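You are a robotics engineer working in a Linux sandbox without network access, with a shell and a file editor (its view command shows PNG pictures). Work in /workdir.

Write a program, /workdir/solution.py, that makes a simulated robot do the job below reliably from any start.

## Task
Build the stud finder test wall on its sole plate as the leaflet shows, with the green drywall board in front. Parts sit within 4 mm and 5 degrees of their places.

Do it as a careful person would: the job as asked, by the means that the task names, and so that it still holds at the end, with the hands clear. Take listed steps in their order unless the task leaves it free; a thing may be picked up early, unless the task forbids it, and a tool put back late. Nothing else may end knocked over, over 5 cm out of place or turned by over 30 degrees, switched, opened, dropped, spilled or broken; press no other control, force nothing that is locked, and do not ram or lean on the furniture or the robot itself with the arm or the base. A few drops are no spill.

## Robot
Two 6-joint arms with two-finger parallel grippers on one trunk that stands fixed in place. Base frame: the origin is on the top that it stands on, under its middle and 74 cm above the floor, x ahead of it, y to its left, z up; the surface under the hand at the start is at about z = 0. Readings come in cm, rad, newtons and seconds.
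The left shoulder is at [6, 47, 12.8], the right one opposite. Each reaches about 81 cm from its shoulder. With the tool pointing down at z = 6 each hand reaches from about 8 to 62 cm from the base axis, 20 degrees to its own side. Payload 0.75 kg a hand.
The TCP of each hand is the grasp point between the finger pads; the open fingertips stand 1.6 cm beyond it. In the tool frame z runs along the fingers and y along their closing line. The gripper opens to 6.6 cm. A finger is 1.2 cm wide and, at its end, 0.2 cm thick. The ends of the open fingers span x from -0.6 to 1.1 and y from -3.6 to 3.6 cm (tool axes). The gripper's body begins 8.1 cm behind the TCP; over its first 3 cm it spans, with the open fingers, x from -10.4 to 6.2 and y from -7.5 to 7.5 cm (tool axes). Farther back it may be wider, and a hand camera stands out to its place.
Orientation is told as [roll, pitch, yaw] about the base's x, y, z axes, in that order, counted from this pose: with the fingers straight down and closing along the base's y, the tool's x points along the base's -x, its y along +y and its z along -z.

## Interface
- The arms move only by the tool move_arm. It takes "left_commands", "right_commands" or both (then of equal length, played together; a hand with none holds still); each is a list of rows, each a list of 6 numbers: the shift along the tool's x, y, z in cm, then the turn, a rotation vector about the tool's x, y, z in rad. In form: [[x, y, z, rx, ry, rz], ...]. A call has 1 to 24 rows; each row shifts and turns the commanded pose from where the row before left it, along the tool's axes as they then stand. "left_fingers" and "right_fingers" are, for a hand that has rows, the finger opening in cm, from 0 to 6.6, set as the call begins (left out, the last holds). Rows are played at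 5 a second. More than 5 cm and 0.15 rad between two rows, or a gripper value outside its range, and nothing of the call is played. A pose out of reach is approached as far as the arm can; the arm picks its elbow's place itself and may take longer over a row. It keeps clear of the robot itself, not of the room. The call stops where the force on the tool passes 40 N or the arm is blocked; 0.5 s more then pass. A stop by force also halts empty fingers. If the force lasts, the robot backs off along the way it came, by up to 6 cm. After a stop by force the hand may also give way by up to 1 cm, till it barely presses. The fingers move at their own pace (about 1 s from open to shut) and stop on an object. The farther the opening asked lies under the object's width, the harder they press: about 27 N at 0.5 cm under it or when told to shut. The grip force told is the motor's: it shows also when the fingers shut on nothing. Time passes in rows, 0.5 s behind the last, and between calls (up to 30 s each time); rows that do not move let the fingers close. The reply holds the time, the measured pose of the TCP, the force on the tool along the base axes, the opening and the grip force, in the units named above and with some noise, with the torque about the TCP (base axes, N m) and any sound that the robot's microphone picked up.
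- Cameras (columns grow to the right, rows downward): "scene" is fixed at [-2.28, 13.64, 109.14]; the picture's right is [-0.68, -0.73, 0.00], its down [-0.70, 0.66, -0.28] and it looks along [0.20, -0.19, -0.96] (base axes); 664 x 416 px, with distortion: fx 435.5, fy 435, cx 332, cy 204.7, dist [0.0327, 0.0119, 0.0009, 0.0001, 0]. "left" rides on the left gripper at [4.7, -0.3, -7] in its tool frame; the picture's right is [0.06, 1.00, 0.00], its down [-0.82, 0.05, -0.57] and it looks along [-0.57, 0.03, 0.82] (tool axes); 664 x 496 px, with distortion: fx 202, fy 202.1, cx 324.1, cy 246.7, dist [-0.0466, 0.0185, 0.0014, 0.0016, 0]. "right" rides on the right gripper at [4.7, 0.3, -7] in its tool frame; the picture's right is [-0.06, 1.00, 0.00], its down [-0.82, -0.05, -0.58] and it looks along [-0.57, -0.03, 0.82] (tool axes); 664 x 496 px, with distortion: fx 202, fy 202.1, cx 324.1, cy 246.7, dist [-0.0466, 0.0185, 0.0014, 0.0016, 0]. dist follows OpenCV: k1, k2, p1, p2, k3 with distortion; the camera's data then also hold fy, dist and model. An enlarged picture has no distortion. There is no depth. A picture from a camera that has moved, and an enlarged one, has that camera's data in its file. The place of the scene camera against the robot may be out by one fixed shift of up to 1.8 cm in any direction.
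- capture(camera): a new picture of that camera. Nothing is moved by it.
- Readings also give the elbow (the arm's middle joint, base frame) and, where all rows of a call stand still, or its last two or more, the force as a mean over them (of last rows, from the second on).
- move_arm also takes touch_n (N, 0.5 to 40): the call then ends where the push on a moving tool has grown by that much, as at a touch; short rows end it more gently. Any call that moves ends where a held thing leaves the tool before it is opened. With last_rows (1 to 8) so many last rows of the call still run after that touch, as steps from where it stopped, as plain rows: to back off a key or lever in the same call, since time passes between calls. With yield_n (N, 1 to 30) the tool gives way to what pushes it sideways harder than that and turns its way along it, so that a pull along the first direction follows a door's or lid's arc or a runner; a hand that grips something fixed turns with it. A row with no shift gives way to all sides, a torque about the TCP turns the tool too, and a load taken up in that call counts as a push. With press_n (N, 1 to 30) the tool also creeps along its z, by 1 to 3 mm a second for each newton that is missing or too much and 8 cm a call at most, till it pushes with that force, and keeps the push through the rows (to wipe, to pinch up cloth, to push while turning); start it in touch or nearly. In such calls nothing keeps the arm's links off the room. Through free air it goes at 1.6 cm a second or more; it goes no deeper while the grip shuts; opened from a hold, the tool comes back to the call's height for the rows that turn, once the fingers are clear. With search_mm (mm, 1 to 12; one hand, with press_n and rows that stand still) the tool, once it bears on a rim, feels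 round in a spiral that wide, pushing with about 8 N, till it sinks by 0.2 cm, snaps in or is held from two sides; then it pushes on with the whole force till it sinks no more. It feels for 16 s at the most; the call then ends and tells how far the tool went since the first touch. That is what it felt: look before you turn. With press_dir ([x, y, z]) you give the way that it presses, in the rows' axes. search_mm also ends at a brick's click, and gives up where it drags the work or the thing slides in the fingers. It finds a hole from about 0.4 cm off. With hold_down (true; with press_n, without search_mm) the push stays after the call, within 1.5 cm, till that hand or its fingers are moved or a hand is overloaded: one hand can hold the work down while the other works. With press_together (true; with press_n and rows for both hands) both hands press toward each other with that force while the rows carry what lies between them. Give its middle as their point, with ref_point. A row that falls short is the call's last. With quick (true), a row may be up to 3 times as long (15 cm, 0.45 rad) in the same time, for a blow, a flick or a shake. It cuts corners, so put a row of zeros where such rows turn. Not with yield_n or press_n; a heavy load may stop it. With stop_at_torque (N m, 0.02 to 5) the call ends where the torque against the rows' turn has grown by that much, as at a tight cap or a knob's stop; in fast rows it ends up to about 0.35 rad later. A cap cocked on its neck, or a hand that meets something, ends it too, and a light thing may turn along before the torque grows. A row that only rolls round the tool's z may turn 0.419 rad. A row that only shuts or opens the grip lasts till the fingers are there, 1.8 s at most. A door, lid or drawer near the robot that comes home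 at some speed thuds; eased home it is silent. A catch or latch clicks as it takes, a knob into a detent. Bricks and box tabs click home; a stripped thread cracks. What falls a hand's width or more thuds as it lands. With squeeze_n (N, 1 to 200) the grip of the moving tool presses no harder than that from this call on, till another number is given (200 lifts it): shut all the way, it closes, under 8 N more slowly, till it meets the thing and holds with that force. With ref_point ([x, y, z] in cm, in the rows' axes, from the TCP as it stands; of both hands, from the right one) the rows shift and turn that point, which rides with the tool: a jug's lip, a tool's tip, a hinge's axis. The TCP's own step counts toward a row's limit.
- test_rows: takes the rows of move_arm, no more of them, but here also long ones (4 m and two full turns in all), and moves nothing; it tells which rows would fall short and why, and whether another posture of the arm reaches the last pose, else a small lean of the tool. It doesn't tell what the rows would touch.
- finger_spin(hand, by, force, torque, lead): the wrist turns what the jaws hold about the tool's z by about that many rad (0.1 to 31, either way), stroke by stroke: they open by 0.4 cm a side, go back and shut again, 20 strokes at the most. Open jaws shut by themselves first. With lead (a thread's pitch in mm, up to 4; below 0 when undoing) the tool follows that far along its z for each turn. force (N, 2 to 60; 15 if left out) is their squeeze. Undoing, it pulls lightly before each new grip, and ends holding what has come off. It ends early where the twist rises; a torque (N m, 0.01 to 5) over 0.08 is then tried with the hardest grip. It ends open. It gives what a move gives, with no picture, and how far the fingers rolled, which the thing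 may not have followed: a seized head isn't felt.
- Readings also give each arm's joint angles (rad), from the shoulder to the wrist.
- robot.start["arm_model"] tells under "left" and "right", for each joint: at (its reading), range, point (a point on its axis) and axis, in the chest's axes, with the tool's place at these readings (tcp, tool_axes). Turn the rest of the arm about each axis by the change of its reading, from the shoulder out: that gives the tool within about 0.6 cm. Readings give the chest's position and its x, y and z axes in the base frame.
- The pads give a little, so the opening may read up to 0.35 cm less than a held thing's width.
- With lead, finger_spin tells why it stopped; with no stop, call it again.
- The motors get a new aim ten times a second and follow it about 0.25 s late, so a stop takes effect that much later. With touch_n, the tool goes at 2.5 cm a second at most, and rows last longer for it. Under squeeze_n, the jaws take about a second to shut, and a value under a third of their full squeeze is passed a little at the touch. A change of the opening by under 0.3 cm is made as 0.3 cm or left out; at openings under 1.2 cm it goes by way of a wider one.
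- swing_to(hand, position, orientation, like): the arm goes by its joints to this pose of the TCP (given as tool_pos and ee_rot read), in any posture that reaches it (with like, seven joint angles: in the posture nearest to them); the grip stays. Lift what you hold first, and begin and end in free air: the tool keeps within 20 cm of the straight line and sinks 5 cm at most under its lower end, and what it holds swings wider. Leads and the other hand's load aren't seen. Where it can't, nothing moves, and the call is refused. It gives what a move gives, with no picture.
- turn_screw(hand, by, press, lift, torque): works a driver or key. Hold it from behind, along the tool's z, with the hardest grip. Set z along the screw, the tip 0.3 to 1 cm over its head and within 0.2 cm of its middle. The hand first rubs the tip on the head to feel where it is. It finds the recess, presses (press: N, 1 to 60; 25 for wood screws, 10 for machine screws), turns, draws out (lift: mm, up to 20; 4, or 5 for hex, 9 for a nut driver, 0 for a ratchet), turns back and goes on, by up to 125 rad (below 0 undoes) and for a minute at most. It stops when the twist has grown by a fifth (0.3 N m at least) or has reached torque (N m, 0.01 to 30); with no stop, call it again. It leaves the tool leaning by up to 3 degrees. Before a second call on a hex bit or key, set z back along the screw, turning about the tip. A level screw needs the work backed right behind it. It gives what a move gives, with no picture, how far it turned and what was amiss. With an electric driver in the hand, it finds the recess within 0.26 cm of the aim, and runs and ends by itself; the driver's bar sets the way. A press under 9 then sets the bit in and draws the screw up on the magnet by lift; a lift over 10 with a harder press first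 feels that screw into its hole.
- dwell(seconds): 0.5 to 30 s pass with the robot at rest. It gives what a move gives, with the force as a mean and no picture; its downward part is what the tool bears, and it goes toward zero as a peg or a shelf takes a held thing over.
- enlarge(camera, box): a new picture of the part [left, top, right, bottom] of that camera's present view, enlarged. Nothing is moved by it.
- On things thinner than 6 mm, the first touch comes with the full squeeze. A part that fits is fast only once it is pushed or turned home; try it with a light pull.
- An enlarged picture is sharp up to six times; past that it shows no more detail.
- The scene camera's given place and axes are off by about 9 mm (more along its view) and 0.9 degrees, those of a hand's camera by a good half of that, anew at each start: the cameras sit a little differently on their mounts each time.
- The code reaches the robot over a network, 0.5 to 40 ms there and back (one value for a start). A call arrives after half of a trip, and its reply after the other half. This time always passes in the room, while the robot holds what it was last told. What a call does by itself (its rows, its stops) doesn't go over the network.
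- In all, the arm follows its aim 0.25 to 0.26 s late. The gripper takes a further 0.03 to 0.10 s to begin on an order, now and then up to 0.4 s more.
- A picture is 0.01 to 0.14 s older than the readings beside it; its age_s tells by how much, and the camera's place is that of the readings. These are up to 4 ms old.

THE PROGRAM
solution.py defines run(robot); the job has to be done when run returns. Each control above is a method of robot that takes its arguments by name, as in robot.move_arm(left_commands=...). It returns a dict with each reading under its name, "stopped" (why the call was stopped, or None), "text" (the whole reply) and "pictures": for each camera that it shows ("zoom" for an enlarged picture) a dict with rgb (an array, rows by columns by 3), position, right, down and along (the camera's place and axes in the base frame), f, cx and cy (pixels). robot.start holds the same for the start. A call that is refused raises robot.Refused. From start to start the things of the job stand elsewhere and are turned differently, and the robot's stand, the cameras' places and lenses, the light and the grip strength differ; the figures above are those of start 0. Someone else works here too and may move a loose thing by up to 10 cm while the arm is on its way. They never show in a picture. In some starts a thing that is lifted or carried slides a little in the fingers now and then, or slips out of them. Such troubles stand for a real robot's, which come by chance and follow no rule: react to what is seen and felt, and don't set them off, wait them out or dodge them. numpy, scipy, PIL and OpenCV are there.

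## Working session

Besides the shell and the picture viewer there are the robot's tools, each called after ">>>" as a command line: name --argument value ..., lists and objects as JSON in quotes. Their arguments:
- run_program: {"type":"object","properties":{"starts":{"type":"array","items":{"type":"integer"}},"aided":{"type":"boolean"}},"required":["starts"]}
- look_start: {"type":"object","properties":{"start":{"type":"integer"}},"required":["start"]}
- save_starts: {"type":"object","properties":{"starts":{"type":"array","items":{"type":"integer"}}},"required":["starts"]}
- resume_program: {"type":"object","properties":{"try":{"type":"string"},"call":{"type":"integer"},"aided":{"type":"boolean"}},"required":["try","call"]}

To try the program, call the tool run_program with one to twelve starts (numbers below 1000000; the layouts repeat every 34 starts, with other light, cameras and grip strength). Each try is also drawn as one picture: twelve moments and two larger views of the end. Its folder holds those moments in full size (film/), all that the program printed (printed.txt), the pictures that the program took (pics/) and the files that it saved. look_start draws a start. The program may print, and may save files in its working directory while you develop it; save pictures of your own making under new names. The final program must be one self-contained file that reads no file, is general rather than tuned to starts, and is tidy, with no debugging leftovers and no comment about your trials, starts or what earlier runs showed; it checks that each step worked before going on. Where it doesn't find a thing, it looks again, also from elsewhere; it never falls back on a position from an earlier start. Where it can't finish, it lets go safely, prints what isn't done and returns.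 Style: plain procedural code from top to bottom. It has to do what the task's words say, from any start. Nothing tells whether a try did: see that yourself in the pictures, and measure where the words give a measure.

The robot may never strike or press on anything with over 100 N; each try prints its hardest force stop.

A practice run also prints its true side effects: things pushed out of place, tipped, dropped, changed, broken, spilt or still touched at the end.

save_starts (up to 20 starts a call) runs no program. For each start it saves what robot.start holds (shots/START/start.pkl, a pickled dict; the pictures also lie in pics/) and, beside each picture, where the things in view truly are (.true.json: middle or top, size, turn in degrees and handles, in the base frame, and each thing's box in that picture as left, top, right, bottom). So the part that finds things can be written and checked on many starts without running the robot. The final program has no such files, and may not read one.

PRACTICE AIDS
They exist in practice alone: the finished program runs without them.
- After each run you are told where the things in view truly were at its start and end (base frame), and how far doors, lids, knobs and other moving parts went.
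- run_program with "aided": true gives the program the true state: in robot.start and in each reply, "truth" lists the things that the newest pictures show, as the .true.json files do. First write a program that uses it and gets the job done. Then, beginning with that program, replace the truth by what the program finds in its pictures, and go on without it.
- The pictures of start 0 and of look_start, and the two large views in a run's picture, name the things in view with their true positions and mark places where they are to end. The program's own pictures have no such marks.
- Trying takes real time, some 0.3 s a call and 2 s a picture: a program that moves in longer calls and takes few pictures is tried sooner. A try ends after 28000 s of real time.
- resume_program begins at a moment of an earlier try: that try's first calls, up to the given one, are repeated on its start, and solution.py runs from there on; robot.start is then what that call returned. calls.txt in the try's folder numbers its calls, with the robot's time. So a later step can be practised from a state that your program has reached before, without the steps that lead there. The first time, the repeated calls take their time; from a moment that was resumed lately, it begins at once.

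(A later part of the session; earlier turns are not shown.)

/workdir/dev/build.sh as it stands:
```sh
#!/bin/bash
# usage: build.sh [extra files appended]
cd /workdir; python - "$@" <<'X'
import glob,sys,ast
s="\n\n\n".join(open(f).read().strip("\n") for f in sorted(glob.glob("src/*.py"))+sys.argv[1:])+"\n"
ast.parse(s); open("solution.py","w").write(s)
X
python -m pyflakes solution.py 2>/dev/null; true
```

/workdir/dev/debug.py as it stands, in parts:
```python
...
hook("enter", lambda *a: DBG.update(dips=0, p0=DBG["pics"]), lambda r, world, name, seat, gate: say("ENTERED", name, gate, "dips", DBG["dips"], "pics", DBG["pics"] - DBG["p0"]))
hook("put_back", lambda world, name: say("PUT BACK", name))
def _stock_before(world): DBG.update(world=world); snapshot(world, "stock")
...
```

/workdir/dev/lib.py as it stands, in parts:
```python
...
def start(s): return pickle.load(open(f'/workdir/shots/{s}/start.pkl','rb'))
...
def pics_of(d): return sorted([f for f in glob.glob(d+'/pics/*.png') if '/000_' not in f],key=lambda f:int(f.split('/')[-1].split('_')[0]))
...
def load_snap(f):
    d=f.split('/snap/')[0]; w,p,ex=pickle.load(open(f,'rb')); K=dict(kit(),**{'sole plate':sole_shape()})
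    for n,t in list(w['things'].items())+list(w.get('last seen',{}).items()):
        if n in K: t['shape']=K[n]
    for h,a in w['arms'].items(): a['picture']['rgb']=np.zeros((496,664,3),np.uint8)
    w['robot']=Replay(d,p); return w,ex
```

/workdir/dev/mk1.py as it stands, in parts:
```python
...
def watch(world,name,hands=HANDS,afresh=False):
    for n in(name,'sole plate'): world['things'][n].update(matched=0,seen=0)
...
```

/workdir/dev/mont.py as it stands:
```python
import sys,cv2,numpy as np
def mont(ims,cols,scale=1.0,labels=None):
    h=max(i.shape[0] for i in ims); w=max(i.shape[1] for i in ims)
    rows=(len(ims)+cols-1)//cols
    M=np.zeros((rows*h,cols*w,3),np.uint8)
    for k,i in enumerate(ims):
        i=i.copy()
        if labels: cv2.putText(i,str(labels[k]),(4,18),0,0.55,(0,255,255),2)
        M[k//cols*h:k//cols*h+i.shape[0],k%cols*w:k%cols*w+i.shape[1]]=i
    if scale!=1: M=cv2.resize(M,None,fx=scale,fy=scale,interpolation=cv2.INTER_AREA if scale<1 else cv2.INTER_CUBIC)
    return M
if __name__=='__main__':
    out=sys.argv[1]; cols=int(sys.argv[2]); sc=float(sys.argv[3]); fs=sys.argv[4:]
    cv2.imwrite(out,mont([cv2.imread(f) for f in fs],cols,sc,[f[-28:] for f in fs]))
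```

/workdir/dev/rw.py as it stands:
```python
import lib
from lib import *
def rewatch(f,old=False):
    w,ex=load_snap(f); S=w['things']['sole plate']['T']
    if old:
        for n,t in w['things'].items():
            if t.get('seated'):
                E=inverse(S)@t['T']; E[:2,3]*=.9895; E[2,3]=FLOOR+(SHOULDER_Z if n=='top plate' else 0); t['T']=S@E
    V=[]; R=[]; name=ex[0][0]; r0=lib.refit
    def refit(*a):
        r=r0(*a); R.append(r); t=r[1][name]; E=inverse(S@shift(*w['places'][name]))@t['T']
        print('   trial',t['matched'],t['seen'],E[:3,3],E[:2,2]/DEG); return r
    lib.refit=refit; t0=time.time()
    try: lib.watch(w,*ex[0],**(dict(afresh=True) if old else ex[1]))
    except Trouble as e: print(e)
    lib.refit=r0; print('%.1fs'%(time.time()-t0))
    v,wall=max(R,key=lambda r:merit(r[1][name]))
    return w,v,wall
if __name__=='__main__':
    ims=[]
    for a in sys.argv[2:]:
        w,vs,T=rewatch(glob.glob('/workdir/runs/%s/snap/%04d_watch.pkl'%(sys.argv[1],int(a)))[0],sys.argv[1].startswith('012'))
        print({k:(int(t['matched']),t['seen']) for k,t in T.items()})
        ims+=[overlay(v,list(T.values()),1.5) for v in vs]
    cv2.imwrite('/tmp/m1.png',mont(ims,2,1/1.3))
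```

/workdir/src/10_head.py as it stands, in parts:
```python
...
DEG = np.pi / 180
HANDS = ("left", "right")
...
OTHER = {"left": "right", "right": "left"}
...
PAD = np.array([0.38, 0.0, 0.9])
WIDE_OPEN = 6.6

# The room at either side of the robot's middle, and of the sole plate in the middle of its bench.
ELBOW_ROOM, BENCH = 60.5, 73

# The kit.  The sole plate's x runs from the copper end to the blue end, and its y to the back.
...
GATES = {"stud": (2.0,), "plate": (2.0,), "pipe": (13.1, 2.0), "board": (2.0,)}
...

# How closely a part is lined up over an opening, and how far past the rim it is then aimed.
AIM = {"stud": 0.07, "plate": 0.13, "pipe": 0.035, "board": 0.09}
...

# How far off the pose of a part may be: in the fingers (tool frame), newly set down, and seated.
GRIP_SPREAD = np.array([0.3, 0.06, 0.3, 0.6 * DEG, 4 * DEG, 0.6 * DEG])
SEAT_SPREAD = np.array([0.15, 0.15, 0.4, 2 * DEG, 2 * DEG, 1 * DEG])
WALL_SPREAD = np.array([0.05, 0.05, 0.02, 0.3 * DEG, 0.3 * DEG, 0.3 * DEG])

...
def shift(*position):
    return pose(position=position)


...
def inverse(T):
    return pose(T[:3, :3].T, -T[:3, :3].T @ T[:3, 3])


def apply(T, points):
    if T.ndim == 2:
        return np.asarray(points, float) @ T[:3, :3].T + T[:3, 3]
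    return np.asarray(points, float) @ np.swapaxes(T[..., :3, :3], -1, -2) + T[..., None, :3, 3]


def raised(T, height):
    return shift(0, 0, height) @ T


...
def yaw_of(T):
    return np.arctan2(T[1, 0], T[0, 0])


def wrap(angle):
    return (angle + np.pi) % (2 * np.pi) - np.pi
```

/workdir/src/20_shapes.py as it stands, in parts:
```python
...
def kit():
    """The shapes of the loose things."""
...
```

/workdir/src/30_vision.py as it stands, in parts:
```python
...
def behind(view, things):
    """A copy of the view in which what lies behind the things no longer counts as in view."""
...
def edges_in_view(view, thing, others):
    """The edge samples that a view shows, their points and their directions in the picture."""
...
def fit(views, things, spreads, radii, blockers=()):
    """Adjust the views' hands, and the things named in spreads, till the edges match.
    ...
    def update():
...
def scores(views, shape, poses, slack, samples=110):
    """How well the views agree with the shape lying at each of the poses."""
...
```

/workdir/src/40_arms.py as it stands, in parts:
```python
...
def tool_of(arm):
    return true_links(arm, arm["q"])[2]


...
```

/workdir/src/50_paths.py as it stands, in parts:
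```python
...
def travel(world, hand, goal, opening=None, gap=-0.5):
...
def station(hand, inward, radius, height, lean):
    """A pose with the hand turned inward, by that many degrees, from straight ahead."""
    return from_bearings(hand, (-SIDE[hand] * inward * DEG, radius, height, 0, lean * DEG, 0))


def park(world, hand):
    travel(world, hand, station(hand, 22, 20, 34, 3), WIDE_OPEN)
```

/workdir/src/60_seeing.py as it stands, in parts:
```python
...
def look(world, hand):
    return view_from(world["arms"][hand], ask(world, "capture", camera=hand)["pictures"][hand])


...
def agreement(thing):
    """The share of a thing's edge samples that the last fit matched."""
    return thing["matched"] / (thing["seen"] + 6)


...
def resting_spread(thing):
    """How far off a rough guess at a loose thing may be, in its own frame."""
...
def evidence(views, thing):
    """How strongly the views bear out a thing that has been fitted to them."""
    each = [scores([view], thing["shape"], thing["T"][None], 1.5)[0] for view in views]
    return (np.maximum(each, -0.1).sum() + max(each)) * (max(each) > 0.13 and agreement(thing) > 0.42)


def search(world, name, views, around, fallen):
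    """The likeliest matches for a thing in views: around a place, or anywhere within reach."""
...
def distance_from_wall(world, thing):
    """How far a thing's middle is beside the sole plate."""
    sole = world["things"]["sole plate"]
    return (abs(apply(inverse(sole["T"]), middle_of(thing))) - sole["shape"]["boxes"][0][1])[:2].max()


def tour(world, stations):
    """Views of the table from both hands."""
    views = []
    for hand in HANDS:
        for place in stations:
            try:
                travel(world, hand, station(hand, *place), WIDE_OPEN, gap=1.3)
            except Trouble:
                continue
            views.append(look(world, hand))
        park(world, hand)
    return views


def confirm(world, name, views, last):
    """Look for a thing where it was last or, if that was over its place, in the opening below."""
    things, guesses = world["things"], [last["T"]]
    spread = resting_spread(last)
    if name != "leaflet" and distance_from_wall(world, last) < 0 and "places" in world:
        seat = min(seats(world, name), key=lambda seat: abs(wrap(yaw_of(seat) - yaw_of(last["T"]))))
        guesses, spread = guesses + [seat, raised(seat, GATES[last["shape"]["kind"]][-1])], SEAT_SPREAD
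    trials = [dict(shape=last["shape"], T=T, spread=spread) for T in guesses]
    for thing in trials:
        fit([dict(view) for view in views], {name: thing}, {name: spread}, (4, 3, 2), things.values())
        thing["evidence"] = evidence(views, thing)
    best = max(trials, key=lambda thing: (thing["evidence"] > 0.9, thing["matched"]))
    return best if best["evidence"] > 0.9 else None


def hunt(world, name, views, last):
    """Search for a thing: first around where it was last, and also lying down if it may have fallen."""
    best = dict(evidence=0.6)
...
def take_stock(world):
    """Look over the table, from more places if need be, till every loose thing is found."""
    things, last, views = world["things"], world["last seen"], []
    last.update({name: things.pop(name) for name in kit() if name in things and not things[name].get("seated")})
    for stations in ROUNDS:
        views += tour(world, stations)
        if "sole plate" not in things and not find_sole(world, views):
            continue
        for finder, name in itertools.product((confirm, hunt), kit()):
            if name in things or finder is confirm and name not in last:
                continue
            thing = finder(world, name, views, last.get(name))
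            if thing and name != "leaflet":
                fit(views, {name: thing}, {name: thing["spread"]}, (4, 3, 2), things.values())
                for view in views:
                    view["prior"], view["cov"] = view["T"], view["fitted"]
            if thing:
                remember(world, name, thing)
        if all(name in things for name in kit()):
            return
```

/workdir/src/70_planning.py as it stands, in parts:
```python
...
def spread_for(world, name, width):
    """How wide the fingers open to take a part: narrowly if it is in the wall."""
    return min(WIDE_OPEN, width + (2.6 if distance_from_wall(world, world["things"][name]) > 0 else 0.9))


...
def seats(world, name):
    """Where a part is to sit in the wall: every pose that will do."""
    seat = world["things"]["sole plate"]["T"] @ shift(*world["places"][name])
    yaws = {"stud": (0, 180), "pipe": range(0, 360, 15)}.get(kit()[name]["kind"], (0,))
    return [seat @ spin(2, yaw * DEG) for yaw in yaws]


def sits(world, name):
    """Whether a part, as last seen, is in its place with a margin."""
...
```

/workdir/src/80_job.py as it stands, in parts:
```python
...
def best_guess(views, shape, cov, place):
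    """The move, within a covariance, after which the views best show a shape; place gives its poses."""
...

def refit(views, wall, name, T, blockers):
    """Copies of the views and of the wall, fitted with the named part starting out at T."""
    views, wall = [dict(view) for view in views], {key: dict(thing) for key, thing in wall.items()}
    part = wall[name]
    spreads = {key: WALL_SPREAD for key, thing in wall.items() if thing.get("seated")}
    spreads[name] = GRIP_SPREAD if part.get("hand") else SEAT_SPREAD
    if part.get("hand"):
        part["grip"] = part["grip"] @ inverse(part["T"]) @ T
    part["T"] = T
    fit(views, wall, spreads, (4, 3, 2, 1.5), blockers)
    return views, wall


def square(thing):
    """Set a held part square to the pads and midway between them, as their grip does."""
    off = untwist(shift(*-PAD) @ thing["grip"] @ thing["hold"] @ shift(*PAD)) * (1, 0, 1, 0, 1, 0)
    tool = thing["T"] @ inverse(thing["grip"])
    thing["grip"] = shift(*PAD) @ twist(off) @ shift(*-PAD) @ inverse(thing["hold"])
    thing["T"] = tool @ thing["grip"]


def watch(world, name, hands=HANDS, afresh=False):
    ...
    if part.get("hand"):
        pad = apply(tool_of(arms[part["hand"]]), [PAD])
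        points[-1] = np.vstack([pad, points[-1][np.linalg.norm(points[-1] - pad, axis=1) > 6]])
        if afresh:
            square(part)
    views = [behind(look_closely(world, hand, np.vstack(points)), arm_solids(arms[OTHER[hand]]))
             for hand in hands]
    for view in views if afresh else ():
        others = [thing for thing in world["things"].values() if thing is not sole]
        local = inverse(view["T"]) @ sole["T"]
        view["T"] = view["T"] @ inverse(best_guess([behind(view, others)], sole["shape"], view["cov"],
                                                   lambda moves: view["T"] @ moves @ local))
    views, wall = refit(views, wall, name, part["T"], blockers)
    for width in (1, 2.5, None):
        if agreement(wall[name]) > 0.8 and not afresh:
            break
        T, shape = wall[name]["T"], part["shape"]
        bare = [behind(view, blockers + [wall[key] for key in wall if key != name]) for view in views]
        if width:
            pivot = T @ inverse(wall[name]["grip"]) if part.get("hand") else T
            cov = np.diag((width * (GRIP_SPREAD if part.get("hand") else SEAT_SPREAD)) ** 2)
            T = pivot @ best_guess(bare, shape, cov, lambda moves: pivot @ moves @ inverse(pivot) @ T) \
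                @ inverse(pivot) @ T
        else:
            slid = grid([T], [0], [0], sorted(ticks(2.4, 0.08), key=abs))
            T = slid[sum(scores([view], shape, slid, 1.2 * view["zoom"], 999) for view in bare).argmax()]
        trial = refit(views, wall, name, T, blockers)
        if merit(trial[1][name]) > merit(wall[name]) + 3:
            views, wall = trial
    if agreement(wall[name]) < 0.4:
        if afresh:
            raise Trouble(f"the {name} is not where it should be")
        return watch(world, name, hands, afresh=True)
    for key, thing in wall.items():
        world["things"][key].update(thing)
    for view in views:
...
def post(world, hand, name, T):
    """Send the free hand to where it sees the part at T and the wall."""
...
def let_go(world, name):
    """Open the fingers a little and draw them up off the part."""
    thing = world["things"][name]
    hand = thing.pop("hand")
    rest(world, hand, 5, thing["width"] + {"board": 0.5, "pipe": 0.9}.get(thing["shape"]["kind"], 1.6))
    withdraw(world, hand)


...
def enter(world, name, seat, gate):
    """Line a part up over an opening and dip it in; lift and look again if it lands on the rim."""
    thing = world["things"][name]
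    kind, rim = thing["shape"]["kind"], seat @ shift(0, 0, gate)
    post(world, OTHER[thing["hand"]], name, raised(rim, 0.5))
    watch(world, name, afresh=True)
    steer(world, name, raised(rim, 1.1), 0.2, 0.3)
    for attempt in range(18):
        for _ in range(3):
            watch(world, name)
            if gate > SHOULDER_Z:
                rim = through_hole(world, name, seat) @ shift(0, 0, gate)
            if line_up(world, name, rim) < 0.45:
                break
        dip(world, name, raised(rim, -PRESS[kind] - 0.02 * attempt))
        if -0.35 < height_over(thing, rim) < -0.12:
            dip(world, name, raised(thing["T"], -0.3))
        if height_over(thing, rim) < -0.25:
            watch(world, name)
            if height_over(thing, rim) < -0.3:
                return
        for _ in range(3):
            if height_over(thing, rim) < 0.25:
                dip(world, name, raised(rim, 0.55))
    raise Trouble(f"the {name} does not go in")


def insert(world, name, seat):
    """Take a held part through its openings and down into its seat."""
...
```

View /tmp/m1.png

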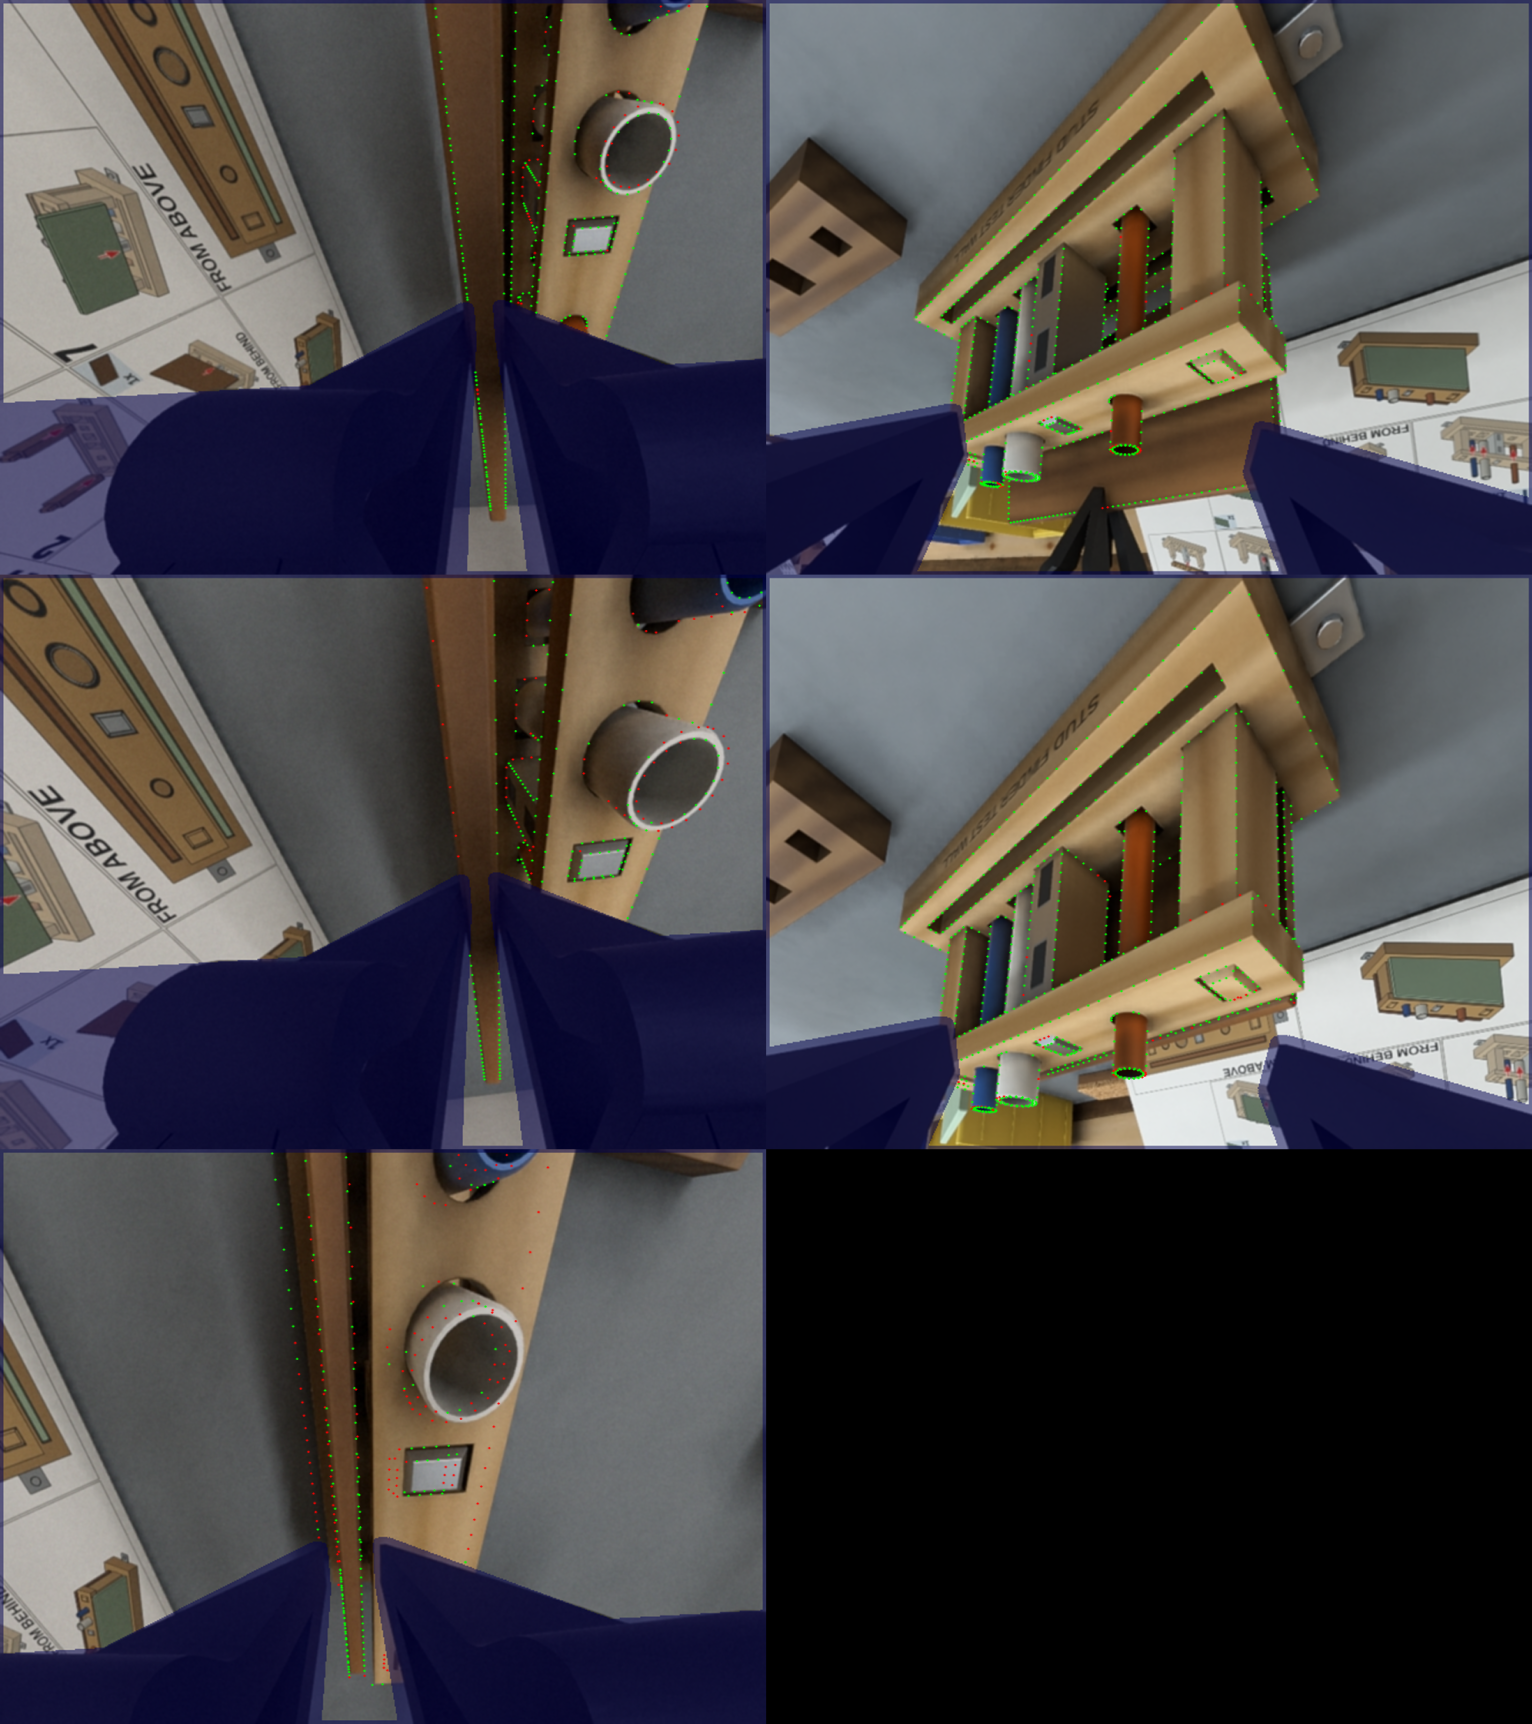

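```bash
cd /workdir && cat > dev/ed.py <<'X'
import os
os.chdir('/workdir')
def sub(f,a,b,n=1):
    s=open(f).read(); assert s.count(a)>=1,(f,a); assert n==0 or s.count(a)==n,(f,a,s.count(a)); open(f,'w').write(s.replace(a,b))
def redef(f,name,text):
    import re
    s=open(f).read(); m=re.search(r'^def %s\(.*?(?=\n\n\n|\Z)'%name,s,re.S|re.M); assert m,name
    open(f,'w').write(s[:m.start()]+text.strip('\n')+s[m.end():])
H,S,V,A,P,E,L,J=['src/%s.py'%x for x in('10_head','20_shapes','30_vision','40_arms','50_paths','60_seeing','70_planning','80_job')]
X
python - <<'X'
import sys; sys.path.insert(0,'dev')
from ed import *
redef(E,'merit','''
def merit(things):
    return sum(1.5 * thing["matched"] - 0.5 * thing["seen"] for thing in things.values())
''')
sub(J,'''def refit(views''','''def align(view, wall, blockers):
    """Shift a view, as far as its hand may be off, to where it best shows what stands of the wall."""
    rows, T = [], view["T"]
    for thing in wall:
        edges = edges_in_view(view, thing, [other for other in wall if other is not thing] + blockers)[0]
        directions = edges[:, 3:12].reshape(-1, 3) @ thing["T"][:3, :3].T
        rows.append(np.c_[apply(thing["T"], edges[:, :3]), directions.reshape(-1, 9), edges[:, 12:]])
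    shape = dict(edges=np.vstack(rows))
    if len(shape["edges"]) > 30:
        view["T"] = T @ inverse(best_guess([view], shape, view["cov"], lambda moves: T @ moves @ inverse(T)))


def refit(views''')
sub(J,'''        others = [thing for thing in world["things"].values() if thing is not sole]
        local = inverse(view["T"]) @ sole["T"]
        view["T"] = view["T"] @ inverse(best_guess([behind(view, others)], sole["shape"], view["cov"],
                                                   lambda moves: view["T"] @ moves @ local))
''','''        align(view, [wall[key] for key in wall if key != name], blockers + [part])
''')
sub(J,'''            cov = np.diag((width * (GRIP_SPREAD if part.get("hand") else SEAT_SPREAD)) ** 2)
''','''            spread = GRIP_SPREAD * (SLIDES + 0.1) if part.get("hand") else SEAT_SPREAD
            cov = np.diag((width * spread) ** 2)
''')
sub(J,'merit(trial[1][name]) > merit(wall[name]) + 3','merit(trial[1]) > merit(wall) + 4')
sub(J,' @ shift(*PAD)) * (1, 0, 1, 0, 1, 0)',' @ shift(*PAD)) * SLIDES')
sub(H,'''WIDE_OPEN = 6.6
''','''WIDE_OPEN = 6.6

# The ways in which a part can slide between the pads: along x and z, and about y.
SLIDES = np.array([1, 0, 1, 0, 1, 0])
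''')
sub('dev/rw.py','merit(r[1][name])','merit(r[1])')
sub('dev/rw.py',"t['seen'],E","t['seen'],merit(r[1]),E")
X
cd dev; python rw.py 016_start2 578 583 602; ls ../runs/016_start2/snap | grep stock
```

```text
   trial 59 59 213.5 [0.54 2.09 9.25] [-0.89  0.12]
   trial 61 61 218.0 [0.45 2.08 9.29] [-0.77  0.11]
   trial 61 61 218.0 [0.44 2.08 9.29] [-0.73  0.09]
   trial 61 61 218.0 [0.45 2.08 9.29] [-0.78  0.09]
1.5s
{'sole plate': (37, 48), 'pine stud 2': (2, 3), 'steel stud': (31, 40), 'pine stud 1': (0, 0), 'plywood board': (61, 61), 'copper pipe': (1, 2), 'blue conduit': (5, 8), 'white pipe': (25, 48), 'top plate': (82, 86)}
   trial 108 143 796.0 [0.37 1.04 4.52] [-0.76  4.78]
   trial 127 138 820.0 [0.69 1.04 4.53] [-0.73  4.78]
   trial 127 138 821.0 [0.69 1.04 4.53] [-0.73  4.78]
   trial 127 138 818.0 [0.69 1.04 4.53] [-0.73  4.79]
3.1s
{'sole plate': (178, 193), 'pine stud 2': (55, 57), 'steel stud': (87, 97), 'pine stud 1': (30, 30), 'plywood board': (127, 138), 'copper pipe': (68, 78), 'blue conduit': (58, 73), 'white pipe': (82, 114), 'top plate': (192, 209)}
   trial 96 110 818.5 [-0.09  0.03 -0.59] [-0.14 -0.03]
   trial 126 145 838.0 [-0.18 -0.18 -0.06] [0.38 1.15]
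   trial 123 138 837.5 [-0.14 -0.16  0.16] [0.16 0.89]
   trial 123 138 837.5 [-0.14 -0.15  0.16] [0.14 0.88]
3.2s
{'sole plate': (198, 208), 'pine stud 2': (58, 64), 'steel stud': (68, 78), 'pine stud 1': (28, 28), 'plywood board': (126, 145), 'copper pipe': (63, 72), 'blue conduit': (59, 72), 'white pipe': (80, 110), 'top plate': (223, 256)}
0630_stock.pkl
0694_stock.pkl
0756_stock.pkl
0822_stock.pkl
0884_stock.pkl
0946_stock.pkl
```

```bash
cd /workdir && python - <<'X'
import sys; sys.path.insert(0,'dev')
from ed import *
sub(J,'def refit(views, wall, name, T, blockers):','def refit(views, wall, name, T, spread, blockers):')
sub(J,'''    spreads[name] = GRIP_SPREAD if part.get("hand") else SEAT_SPREAD
''','''    spreads[name] = spread
''')
sub(J,'''    views, wall = refit(views, wall, name, part["T"], blockers)
''','''    spread, margin = (GRIP_SPREAD, 4) if part.get("hand") else (SEAT_SPREAD, 15)
    views, wall = refit(views, wall, name, part["T"], GRIP_SPREAD if part.get("hand") else SNUG_SPREAD, blockers)
''')
sub(J,'''            spread = GRIP_SPREAD * (SLIDES + 0.1) if part.get("hand") else SEAT_SPREAD
            cov = np.diag((width * spread) ** 2)
''','''            cov = np.diag((width * spread * (SLIDES + 0.1 if part.get("hand") else 1)) ** 2)
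''')
sub(J,'''refit(views, wall, name, T, blockers)
        if merit(trial[1]) > merit(wall) + 4:''','''refit(views, wall, name, T, spread, blockers)
        if merit(trial[1]) > merit(wall) + margin:''')
sub(H,'''# How far off the pose of a part may be: in the fingers (tool frame), newly set down, and seated.''','''# How far off the pose of a part may be: in the fingers (tool frame), let go over its seat,
# down in its seat, and once it has been measured there.''')
sub(H,'''WALL_SPREAD =''','''SNUG_SPREAD = np.array([0.04, 0.04, 0.01, 2 * DEG, 2 * DEG, 0.5 * DEG])
WALL_SPREAD =''')
X
cd dev; sed -i 's/v,wall=max(R,key=lambda r:merit(r\[1\]))/v,wall=[r for r in R if np.allclose(r[1][name]["T"],w["things"][name]["T"])][-1] if not os.environ.get("BEST") else max(R,key=lambda r:merit(r[1]))/; s/^import lib$/import lib,os/' rw.py; python rw.py 016_start2 602
```

```text
   trial 106 137 823.5 [-0.01  0.01 -0.  ] [-0.57 -0.03]
   trial 103 132 812.0 [-0.19 -0.14 -0.27] [0.43 1.12]
   trial 123 152 837.5 [ 0.3  -0.24  0.44] [-2.93  1.31]
   trial 84 109 800.0 [-0.06  0.02 -0.06] [-0.12 -0.07]
3.4s
{'sole plate': (204, 214), 'pine stud 2': (58, 63), 'steel stud': (68, 78), 'pine stud 1': (28, 28), 'plywood board': (106, 137), 'copper pipe': (63, 72), 'blue conduit': (57, 72), 'white pipe': (83, 110), 'top plate': (225, 255)}
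```

View /tmp/m1.png

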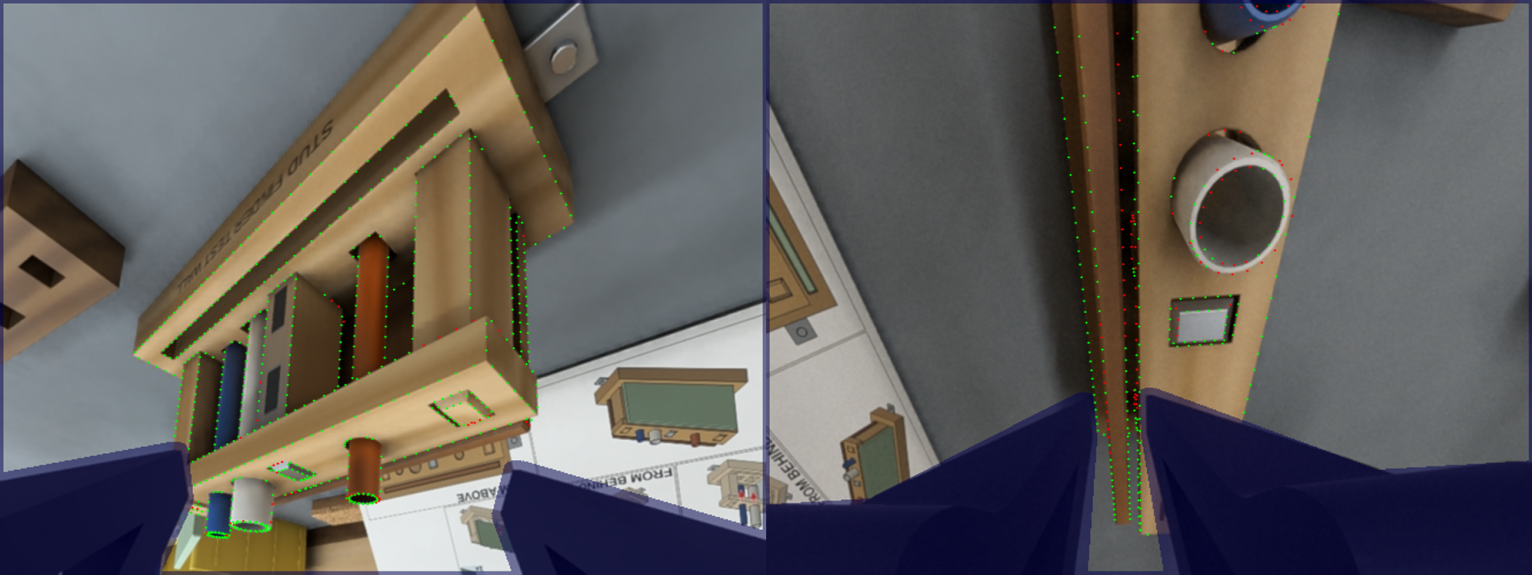

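```bash
cd /workdir/dev && sed -i 's/(SEAT_SPREAD, 15)/(SEAT_SPREAD, 20)/' ../src/80_job.py && cat > rk.py <<'X'
# replay a stock-taking from a snapshot: rk.py run:call
import lib
from lib import *
def tour(world,stations):
    r=world['robot']; views=[]; seen_right=False
    while r.p<len(r.fs):
        h=r.fs[r.p].split('_')[-1][:-4]
        if h=='zoom' or (h=='left' and seen_right): break
        seen_right|=h=='right'; world['arms'][h]['opening']=6.6; views.append(look(world,h))
    ALL.extend(views); return views
lib.tour=tour; ALL=[]
def restock(a):
    d,c=a.split(':'); w,_=load_snap('/workdir/runs/%s/snap/%04d_stock.pkl'%(d,int(c))); ALL.clear(); return w
if __name__=='__main__':
  for a in sys.argv[1:]:
    w=restock(a); views=tour(w,None)
    for name in ('plywood board','drywall board'):
        others=[t for k,t in w['things'].items() if name not in k]; seat=seats(w,name)[0]
        t=dict(shape=kit()[name],T=seat); fit([dict(v) for v in views],{name:t},{name:SNUG_SPREAD},(4,3,2),others)
        B=[behind(v,others) for v in views]
        print(a,name,t['matched'],t['seen'],'plain %.2f behind %.2f'%(evidence(views,t),evidence(B,t)),np.array([scores([v],t['shape'],t['T'][None],1.5)[0] for v in B]))
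X
python rk.py 016_start2:630 016_start2:822 014_start16:638; cp $(python -c "
from lib import *
print(' '.join(pics_of('/workdir/runs/016_start2')[19:29]))") /tmp/ 2>/dev/null; python - <<'X'
from lib import *
cv2.imwrite('/tmp/m1.png',mont([cv2.imread(f) for f in pics_of('/workdir/runs/016_start2')[19:29]],4,.58))
X
```

```text
016_start2:630 plywood board 401 441 plain 0.00 behind 0.00 [0.06 0.07 0.03 0.06 0.   0.05 0.12 0.06 0.04 0.  ]
016_start2:630 drywall board 440 832 plain -0.00 behind -0.00 [-0.16 -0.24 -0.11 -0.04 -0.03 -0.16 -0.27  0.02 -0.11 -0.11]
016_start2:822 plywood board 412 438 plain 0.00 behind 0.00 [0.06 0.11 0.03 0.05 0.   0.05 0.09 0.07 0.05 0.  ]
016_start2:822 drywall board 449 816 plain -0.00 behind -0.00 [-0.16 -0.22  0.02 -0.06 -0.03 -0.18 -0.24  0.02 -0.11 -0.12]
014_start16:638 plywood board 458 899 plain -0.00 behind -0.00 [-0.02 -0.04  0.01  0.   -0.   -0.04 -0.07 -0.1  -0.03 -0.01 -0.07 -0.25 -0.23]
014_start16:638 drywall board 405 1036 plain -0.00 behind -0.00 [-0.28 -0.28 -0.15 -0.07 -0.24 -0.3  -0.16 -0.08 -0.06 -0.21 -0.   -0.01 -0.01]
```

View /tmp/m1.png

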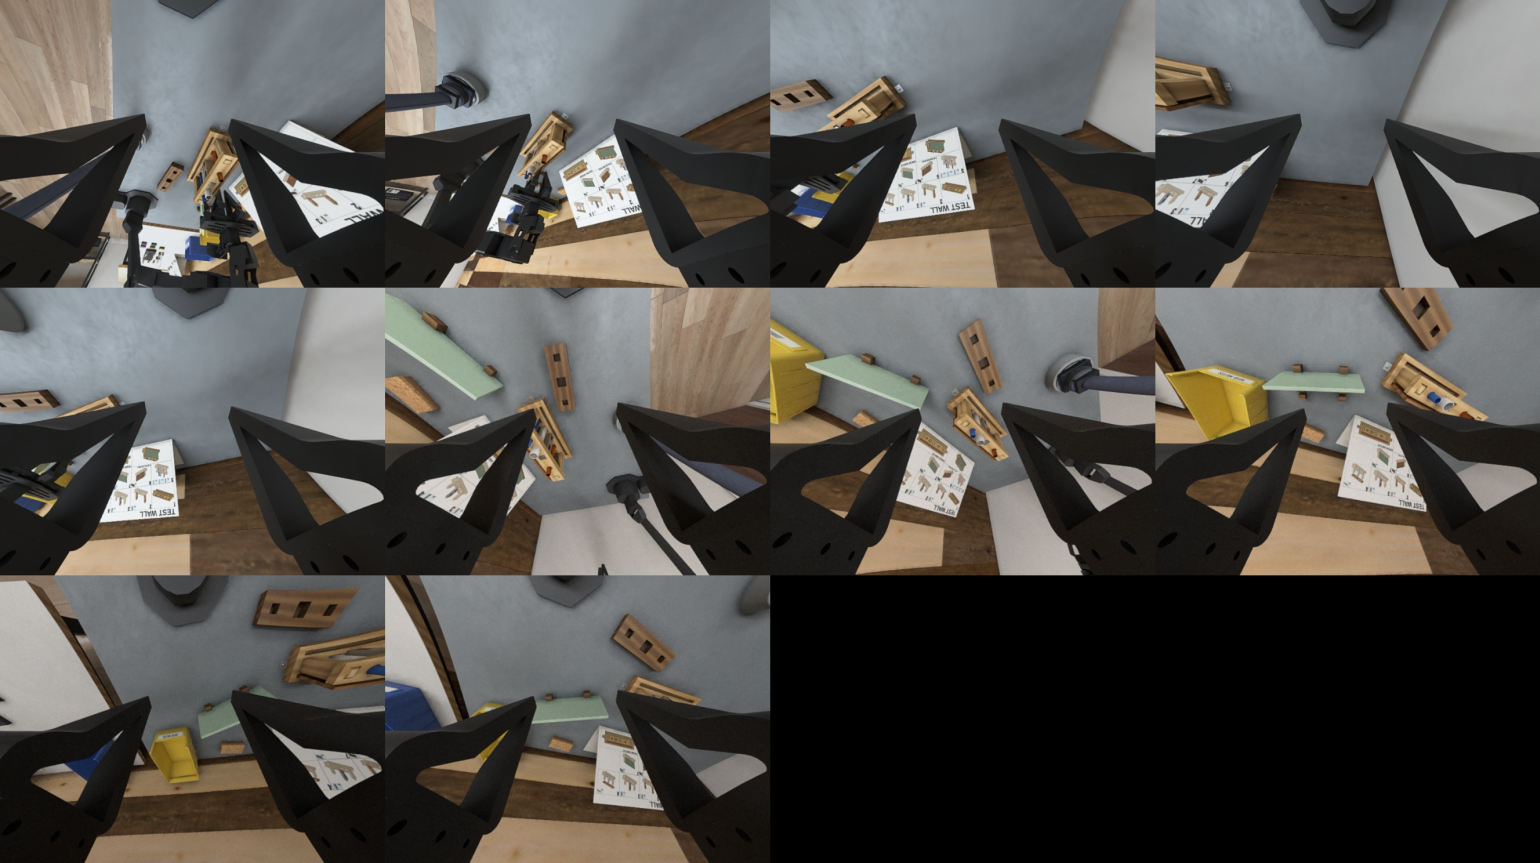

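```bash
cd /workdir && python - <<'X'
import sys; sys.path.insert(0,'dev')
from ed import *
redef(E,'confirm','''
def confirm(world, name, views, last):
    """Look for a thing where it was last or, if that was over its place, in the opening below."""
    things, guesses = world["things"], [(last["T"], resting_spread(last))]
    if name != "leaflet" and distance_from_wall(world, last) < 0 and "places" in world:
        seat = min(seats(world, name), key=lambda seat: abs(wrap(yaw_of(seat) - yaw_of(last["T"]))))
        guesses = [(seat, SNUG_SPREAD), (last["T"], SEAT_SPREAD),
                   (raised(seat, GATES[last["shape"]["kind"]][-1]), SEAT_SPREAD)]
    trials = []
    for T, spread in guesses:
        thing = dict(shape=last["shape"], T=T, spread=spread)
        fit([dict(view) for view in views], {name: thing}, {name: spread}, (4, 3, 2), things.values())
        if evidence(views, thing) > 0.9 or agreement(thing) > 0.8:
            trials.append(thing)
    return max(trials, key=lambda thing: agreement(thing) + 0.06 * (thing["spread"] is SNUG_SPREAD),
               default=None)
''')
sub(E,'''    last.update({name''','''    for hand in HANDS:
        park(world, hand)
    last.update({name''')
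sub(J,'''    watch(world, name, afresh=True)
    for each in (hand, OTHER[hand]):''','''    watch(world, name, afresh=True)
    if not sits(world, name):
        post(world, hand, name, spot)
        things[name]["T"] = spot
        watch(world, name, afresh=True)
    for each in (hand, OTHER[hand]):''')
sub(P,'''def park(world, hand):
    travel(world, hand, station(hand, 22, 20, 34, 3), WIDE_OPEN)''','''def park(world, hand):
    home = station(hand, 22, 20, 34, 3)
    if np.linalg.norm(tool_of(world["arms"][hand])[:3, 3] - home[:3, 3]) > 3:
        travel(world, hand, home, WIDE_OPEN)''')
sub(L,'''    """How wide the fingers open to take a part: narrowly if it is in the wall."""
    return min(WIDE_OPEN, width + (2.6 if distance_from_wall(world, world["things"][name]) > 0 else 0.9))''','''    """How wide the fingers open to take a part: narrowly if it is in the wall."""
    thing = world["things"][name]
    return min(WIDE_OPEN, width + (2.6 if distance_from_wall(world, thing) > 0 else EASE[thing["shape"]["kind"]]))''')
sub(J,'''thing["width"] + {"board": 0.5, "pipe": 0.9}.get(thing["shape"]["kind"], 1.6))''','''thing["width"] + EASE[thing["shape"]["kind"]])''')
sub(H,'''# How closely a part is lined up''','''# How much wider than a part the fingers open when it is in the wall.
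EASE = {"stud": 1.6, "plate": 1.6, "pipe": 0.9, "board": 0.5}

# How closely a part is lined up''')
X
cat > dev/sm.py <<'X'
# compact summary of runs: sm.py 017 [more]
import sys,glob,re
for r in sys.argv[1:]:
  for d in sorted(glob.glob('/workdir/runs/%s*'%r)):
    out=[]; last=None
    try: L=open(d+'/log.txt').read().split('\n')
    except OSError: continue
    for l in L:
        m=re.match(r'\[(\d+) p(\d+)\] (.*)',l)
        if not m: continue
        c,t=m[1],m[3]; s=None
        if t.startswith('CHOOSE'):
            g=re.match(r'CHOOSE (.*) (left|right) lean (\d+) .* (True|False)',t); s='| %s:%s %s%s%s'%(c,g[1].replace('pine stud ','p').split()[0],g[2][0],g[3],'' if g[4]=='True' else ' relay')
        elif t.startswith('ENTERED'): s='d'+re.search(r'dips (\d+)',t)[1]
        elif t.startswith('SEATED'): s='ok'
        elif t.startswith('TROUBLE'):
            msg=t.split(' ',3)[3]
            if msg!=last: s='!%s %s:%s!'%(c,t.split()[2],msg[:60])
            last=msg
        elif t.startswith('STOCK'): s='STOCK%d'%t.count('(')
        elif t.startswith(('STOPPED','TEXT','PUT BACK','Traceback','END')): s='<%s %s>'%(c,t[:70])
        if s and not t.startswith('TROUBLE'): last=None
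        if s: out.append(s)
    print(d.split('/')[-1],' '.join(out)[:int(1500)])
X
cd dev; python mk1.py 5; cd ..; dev/build.sh dev/debug.py
```

```text
The wall is built.
5 calls 255 rows 2368 23s
```

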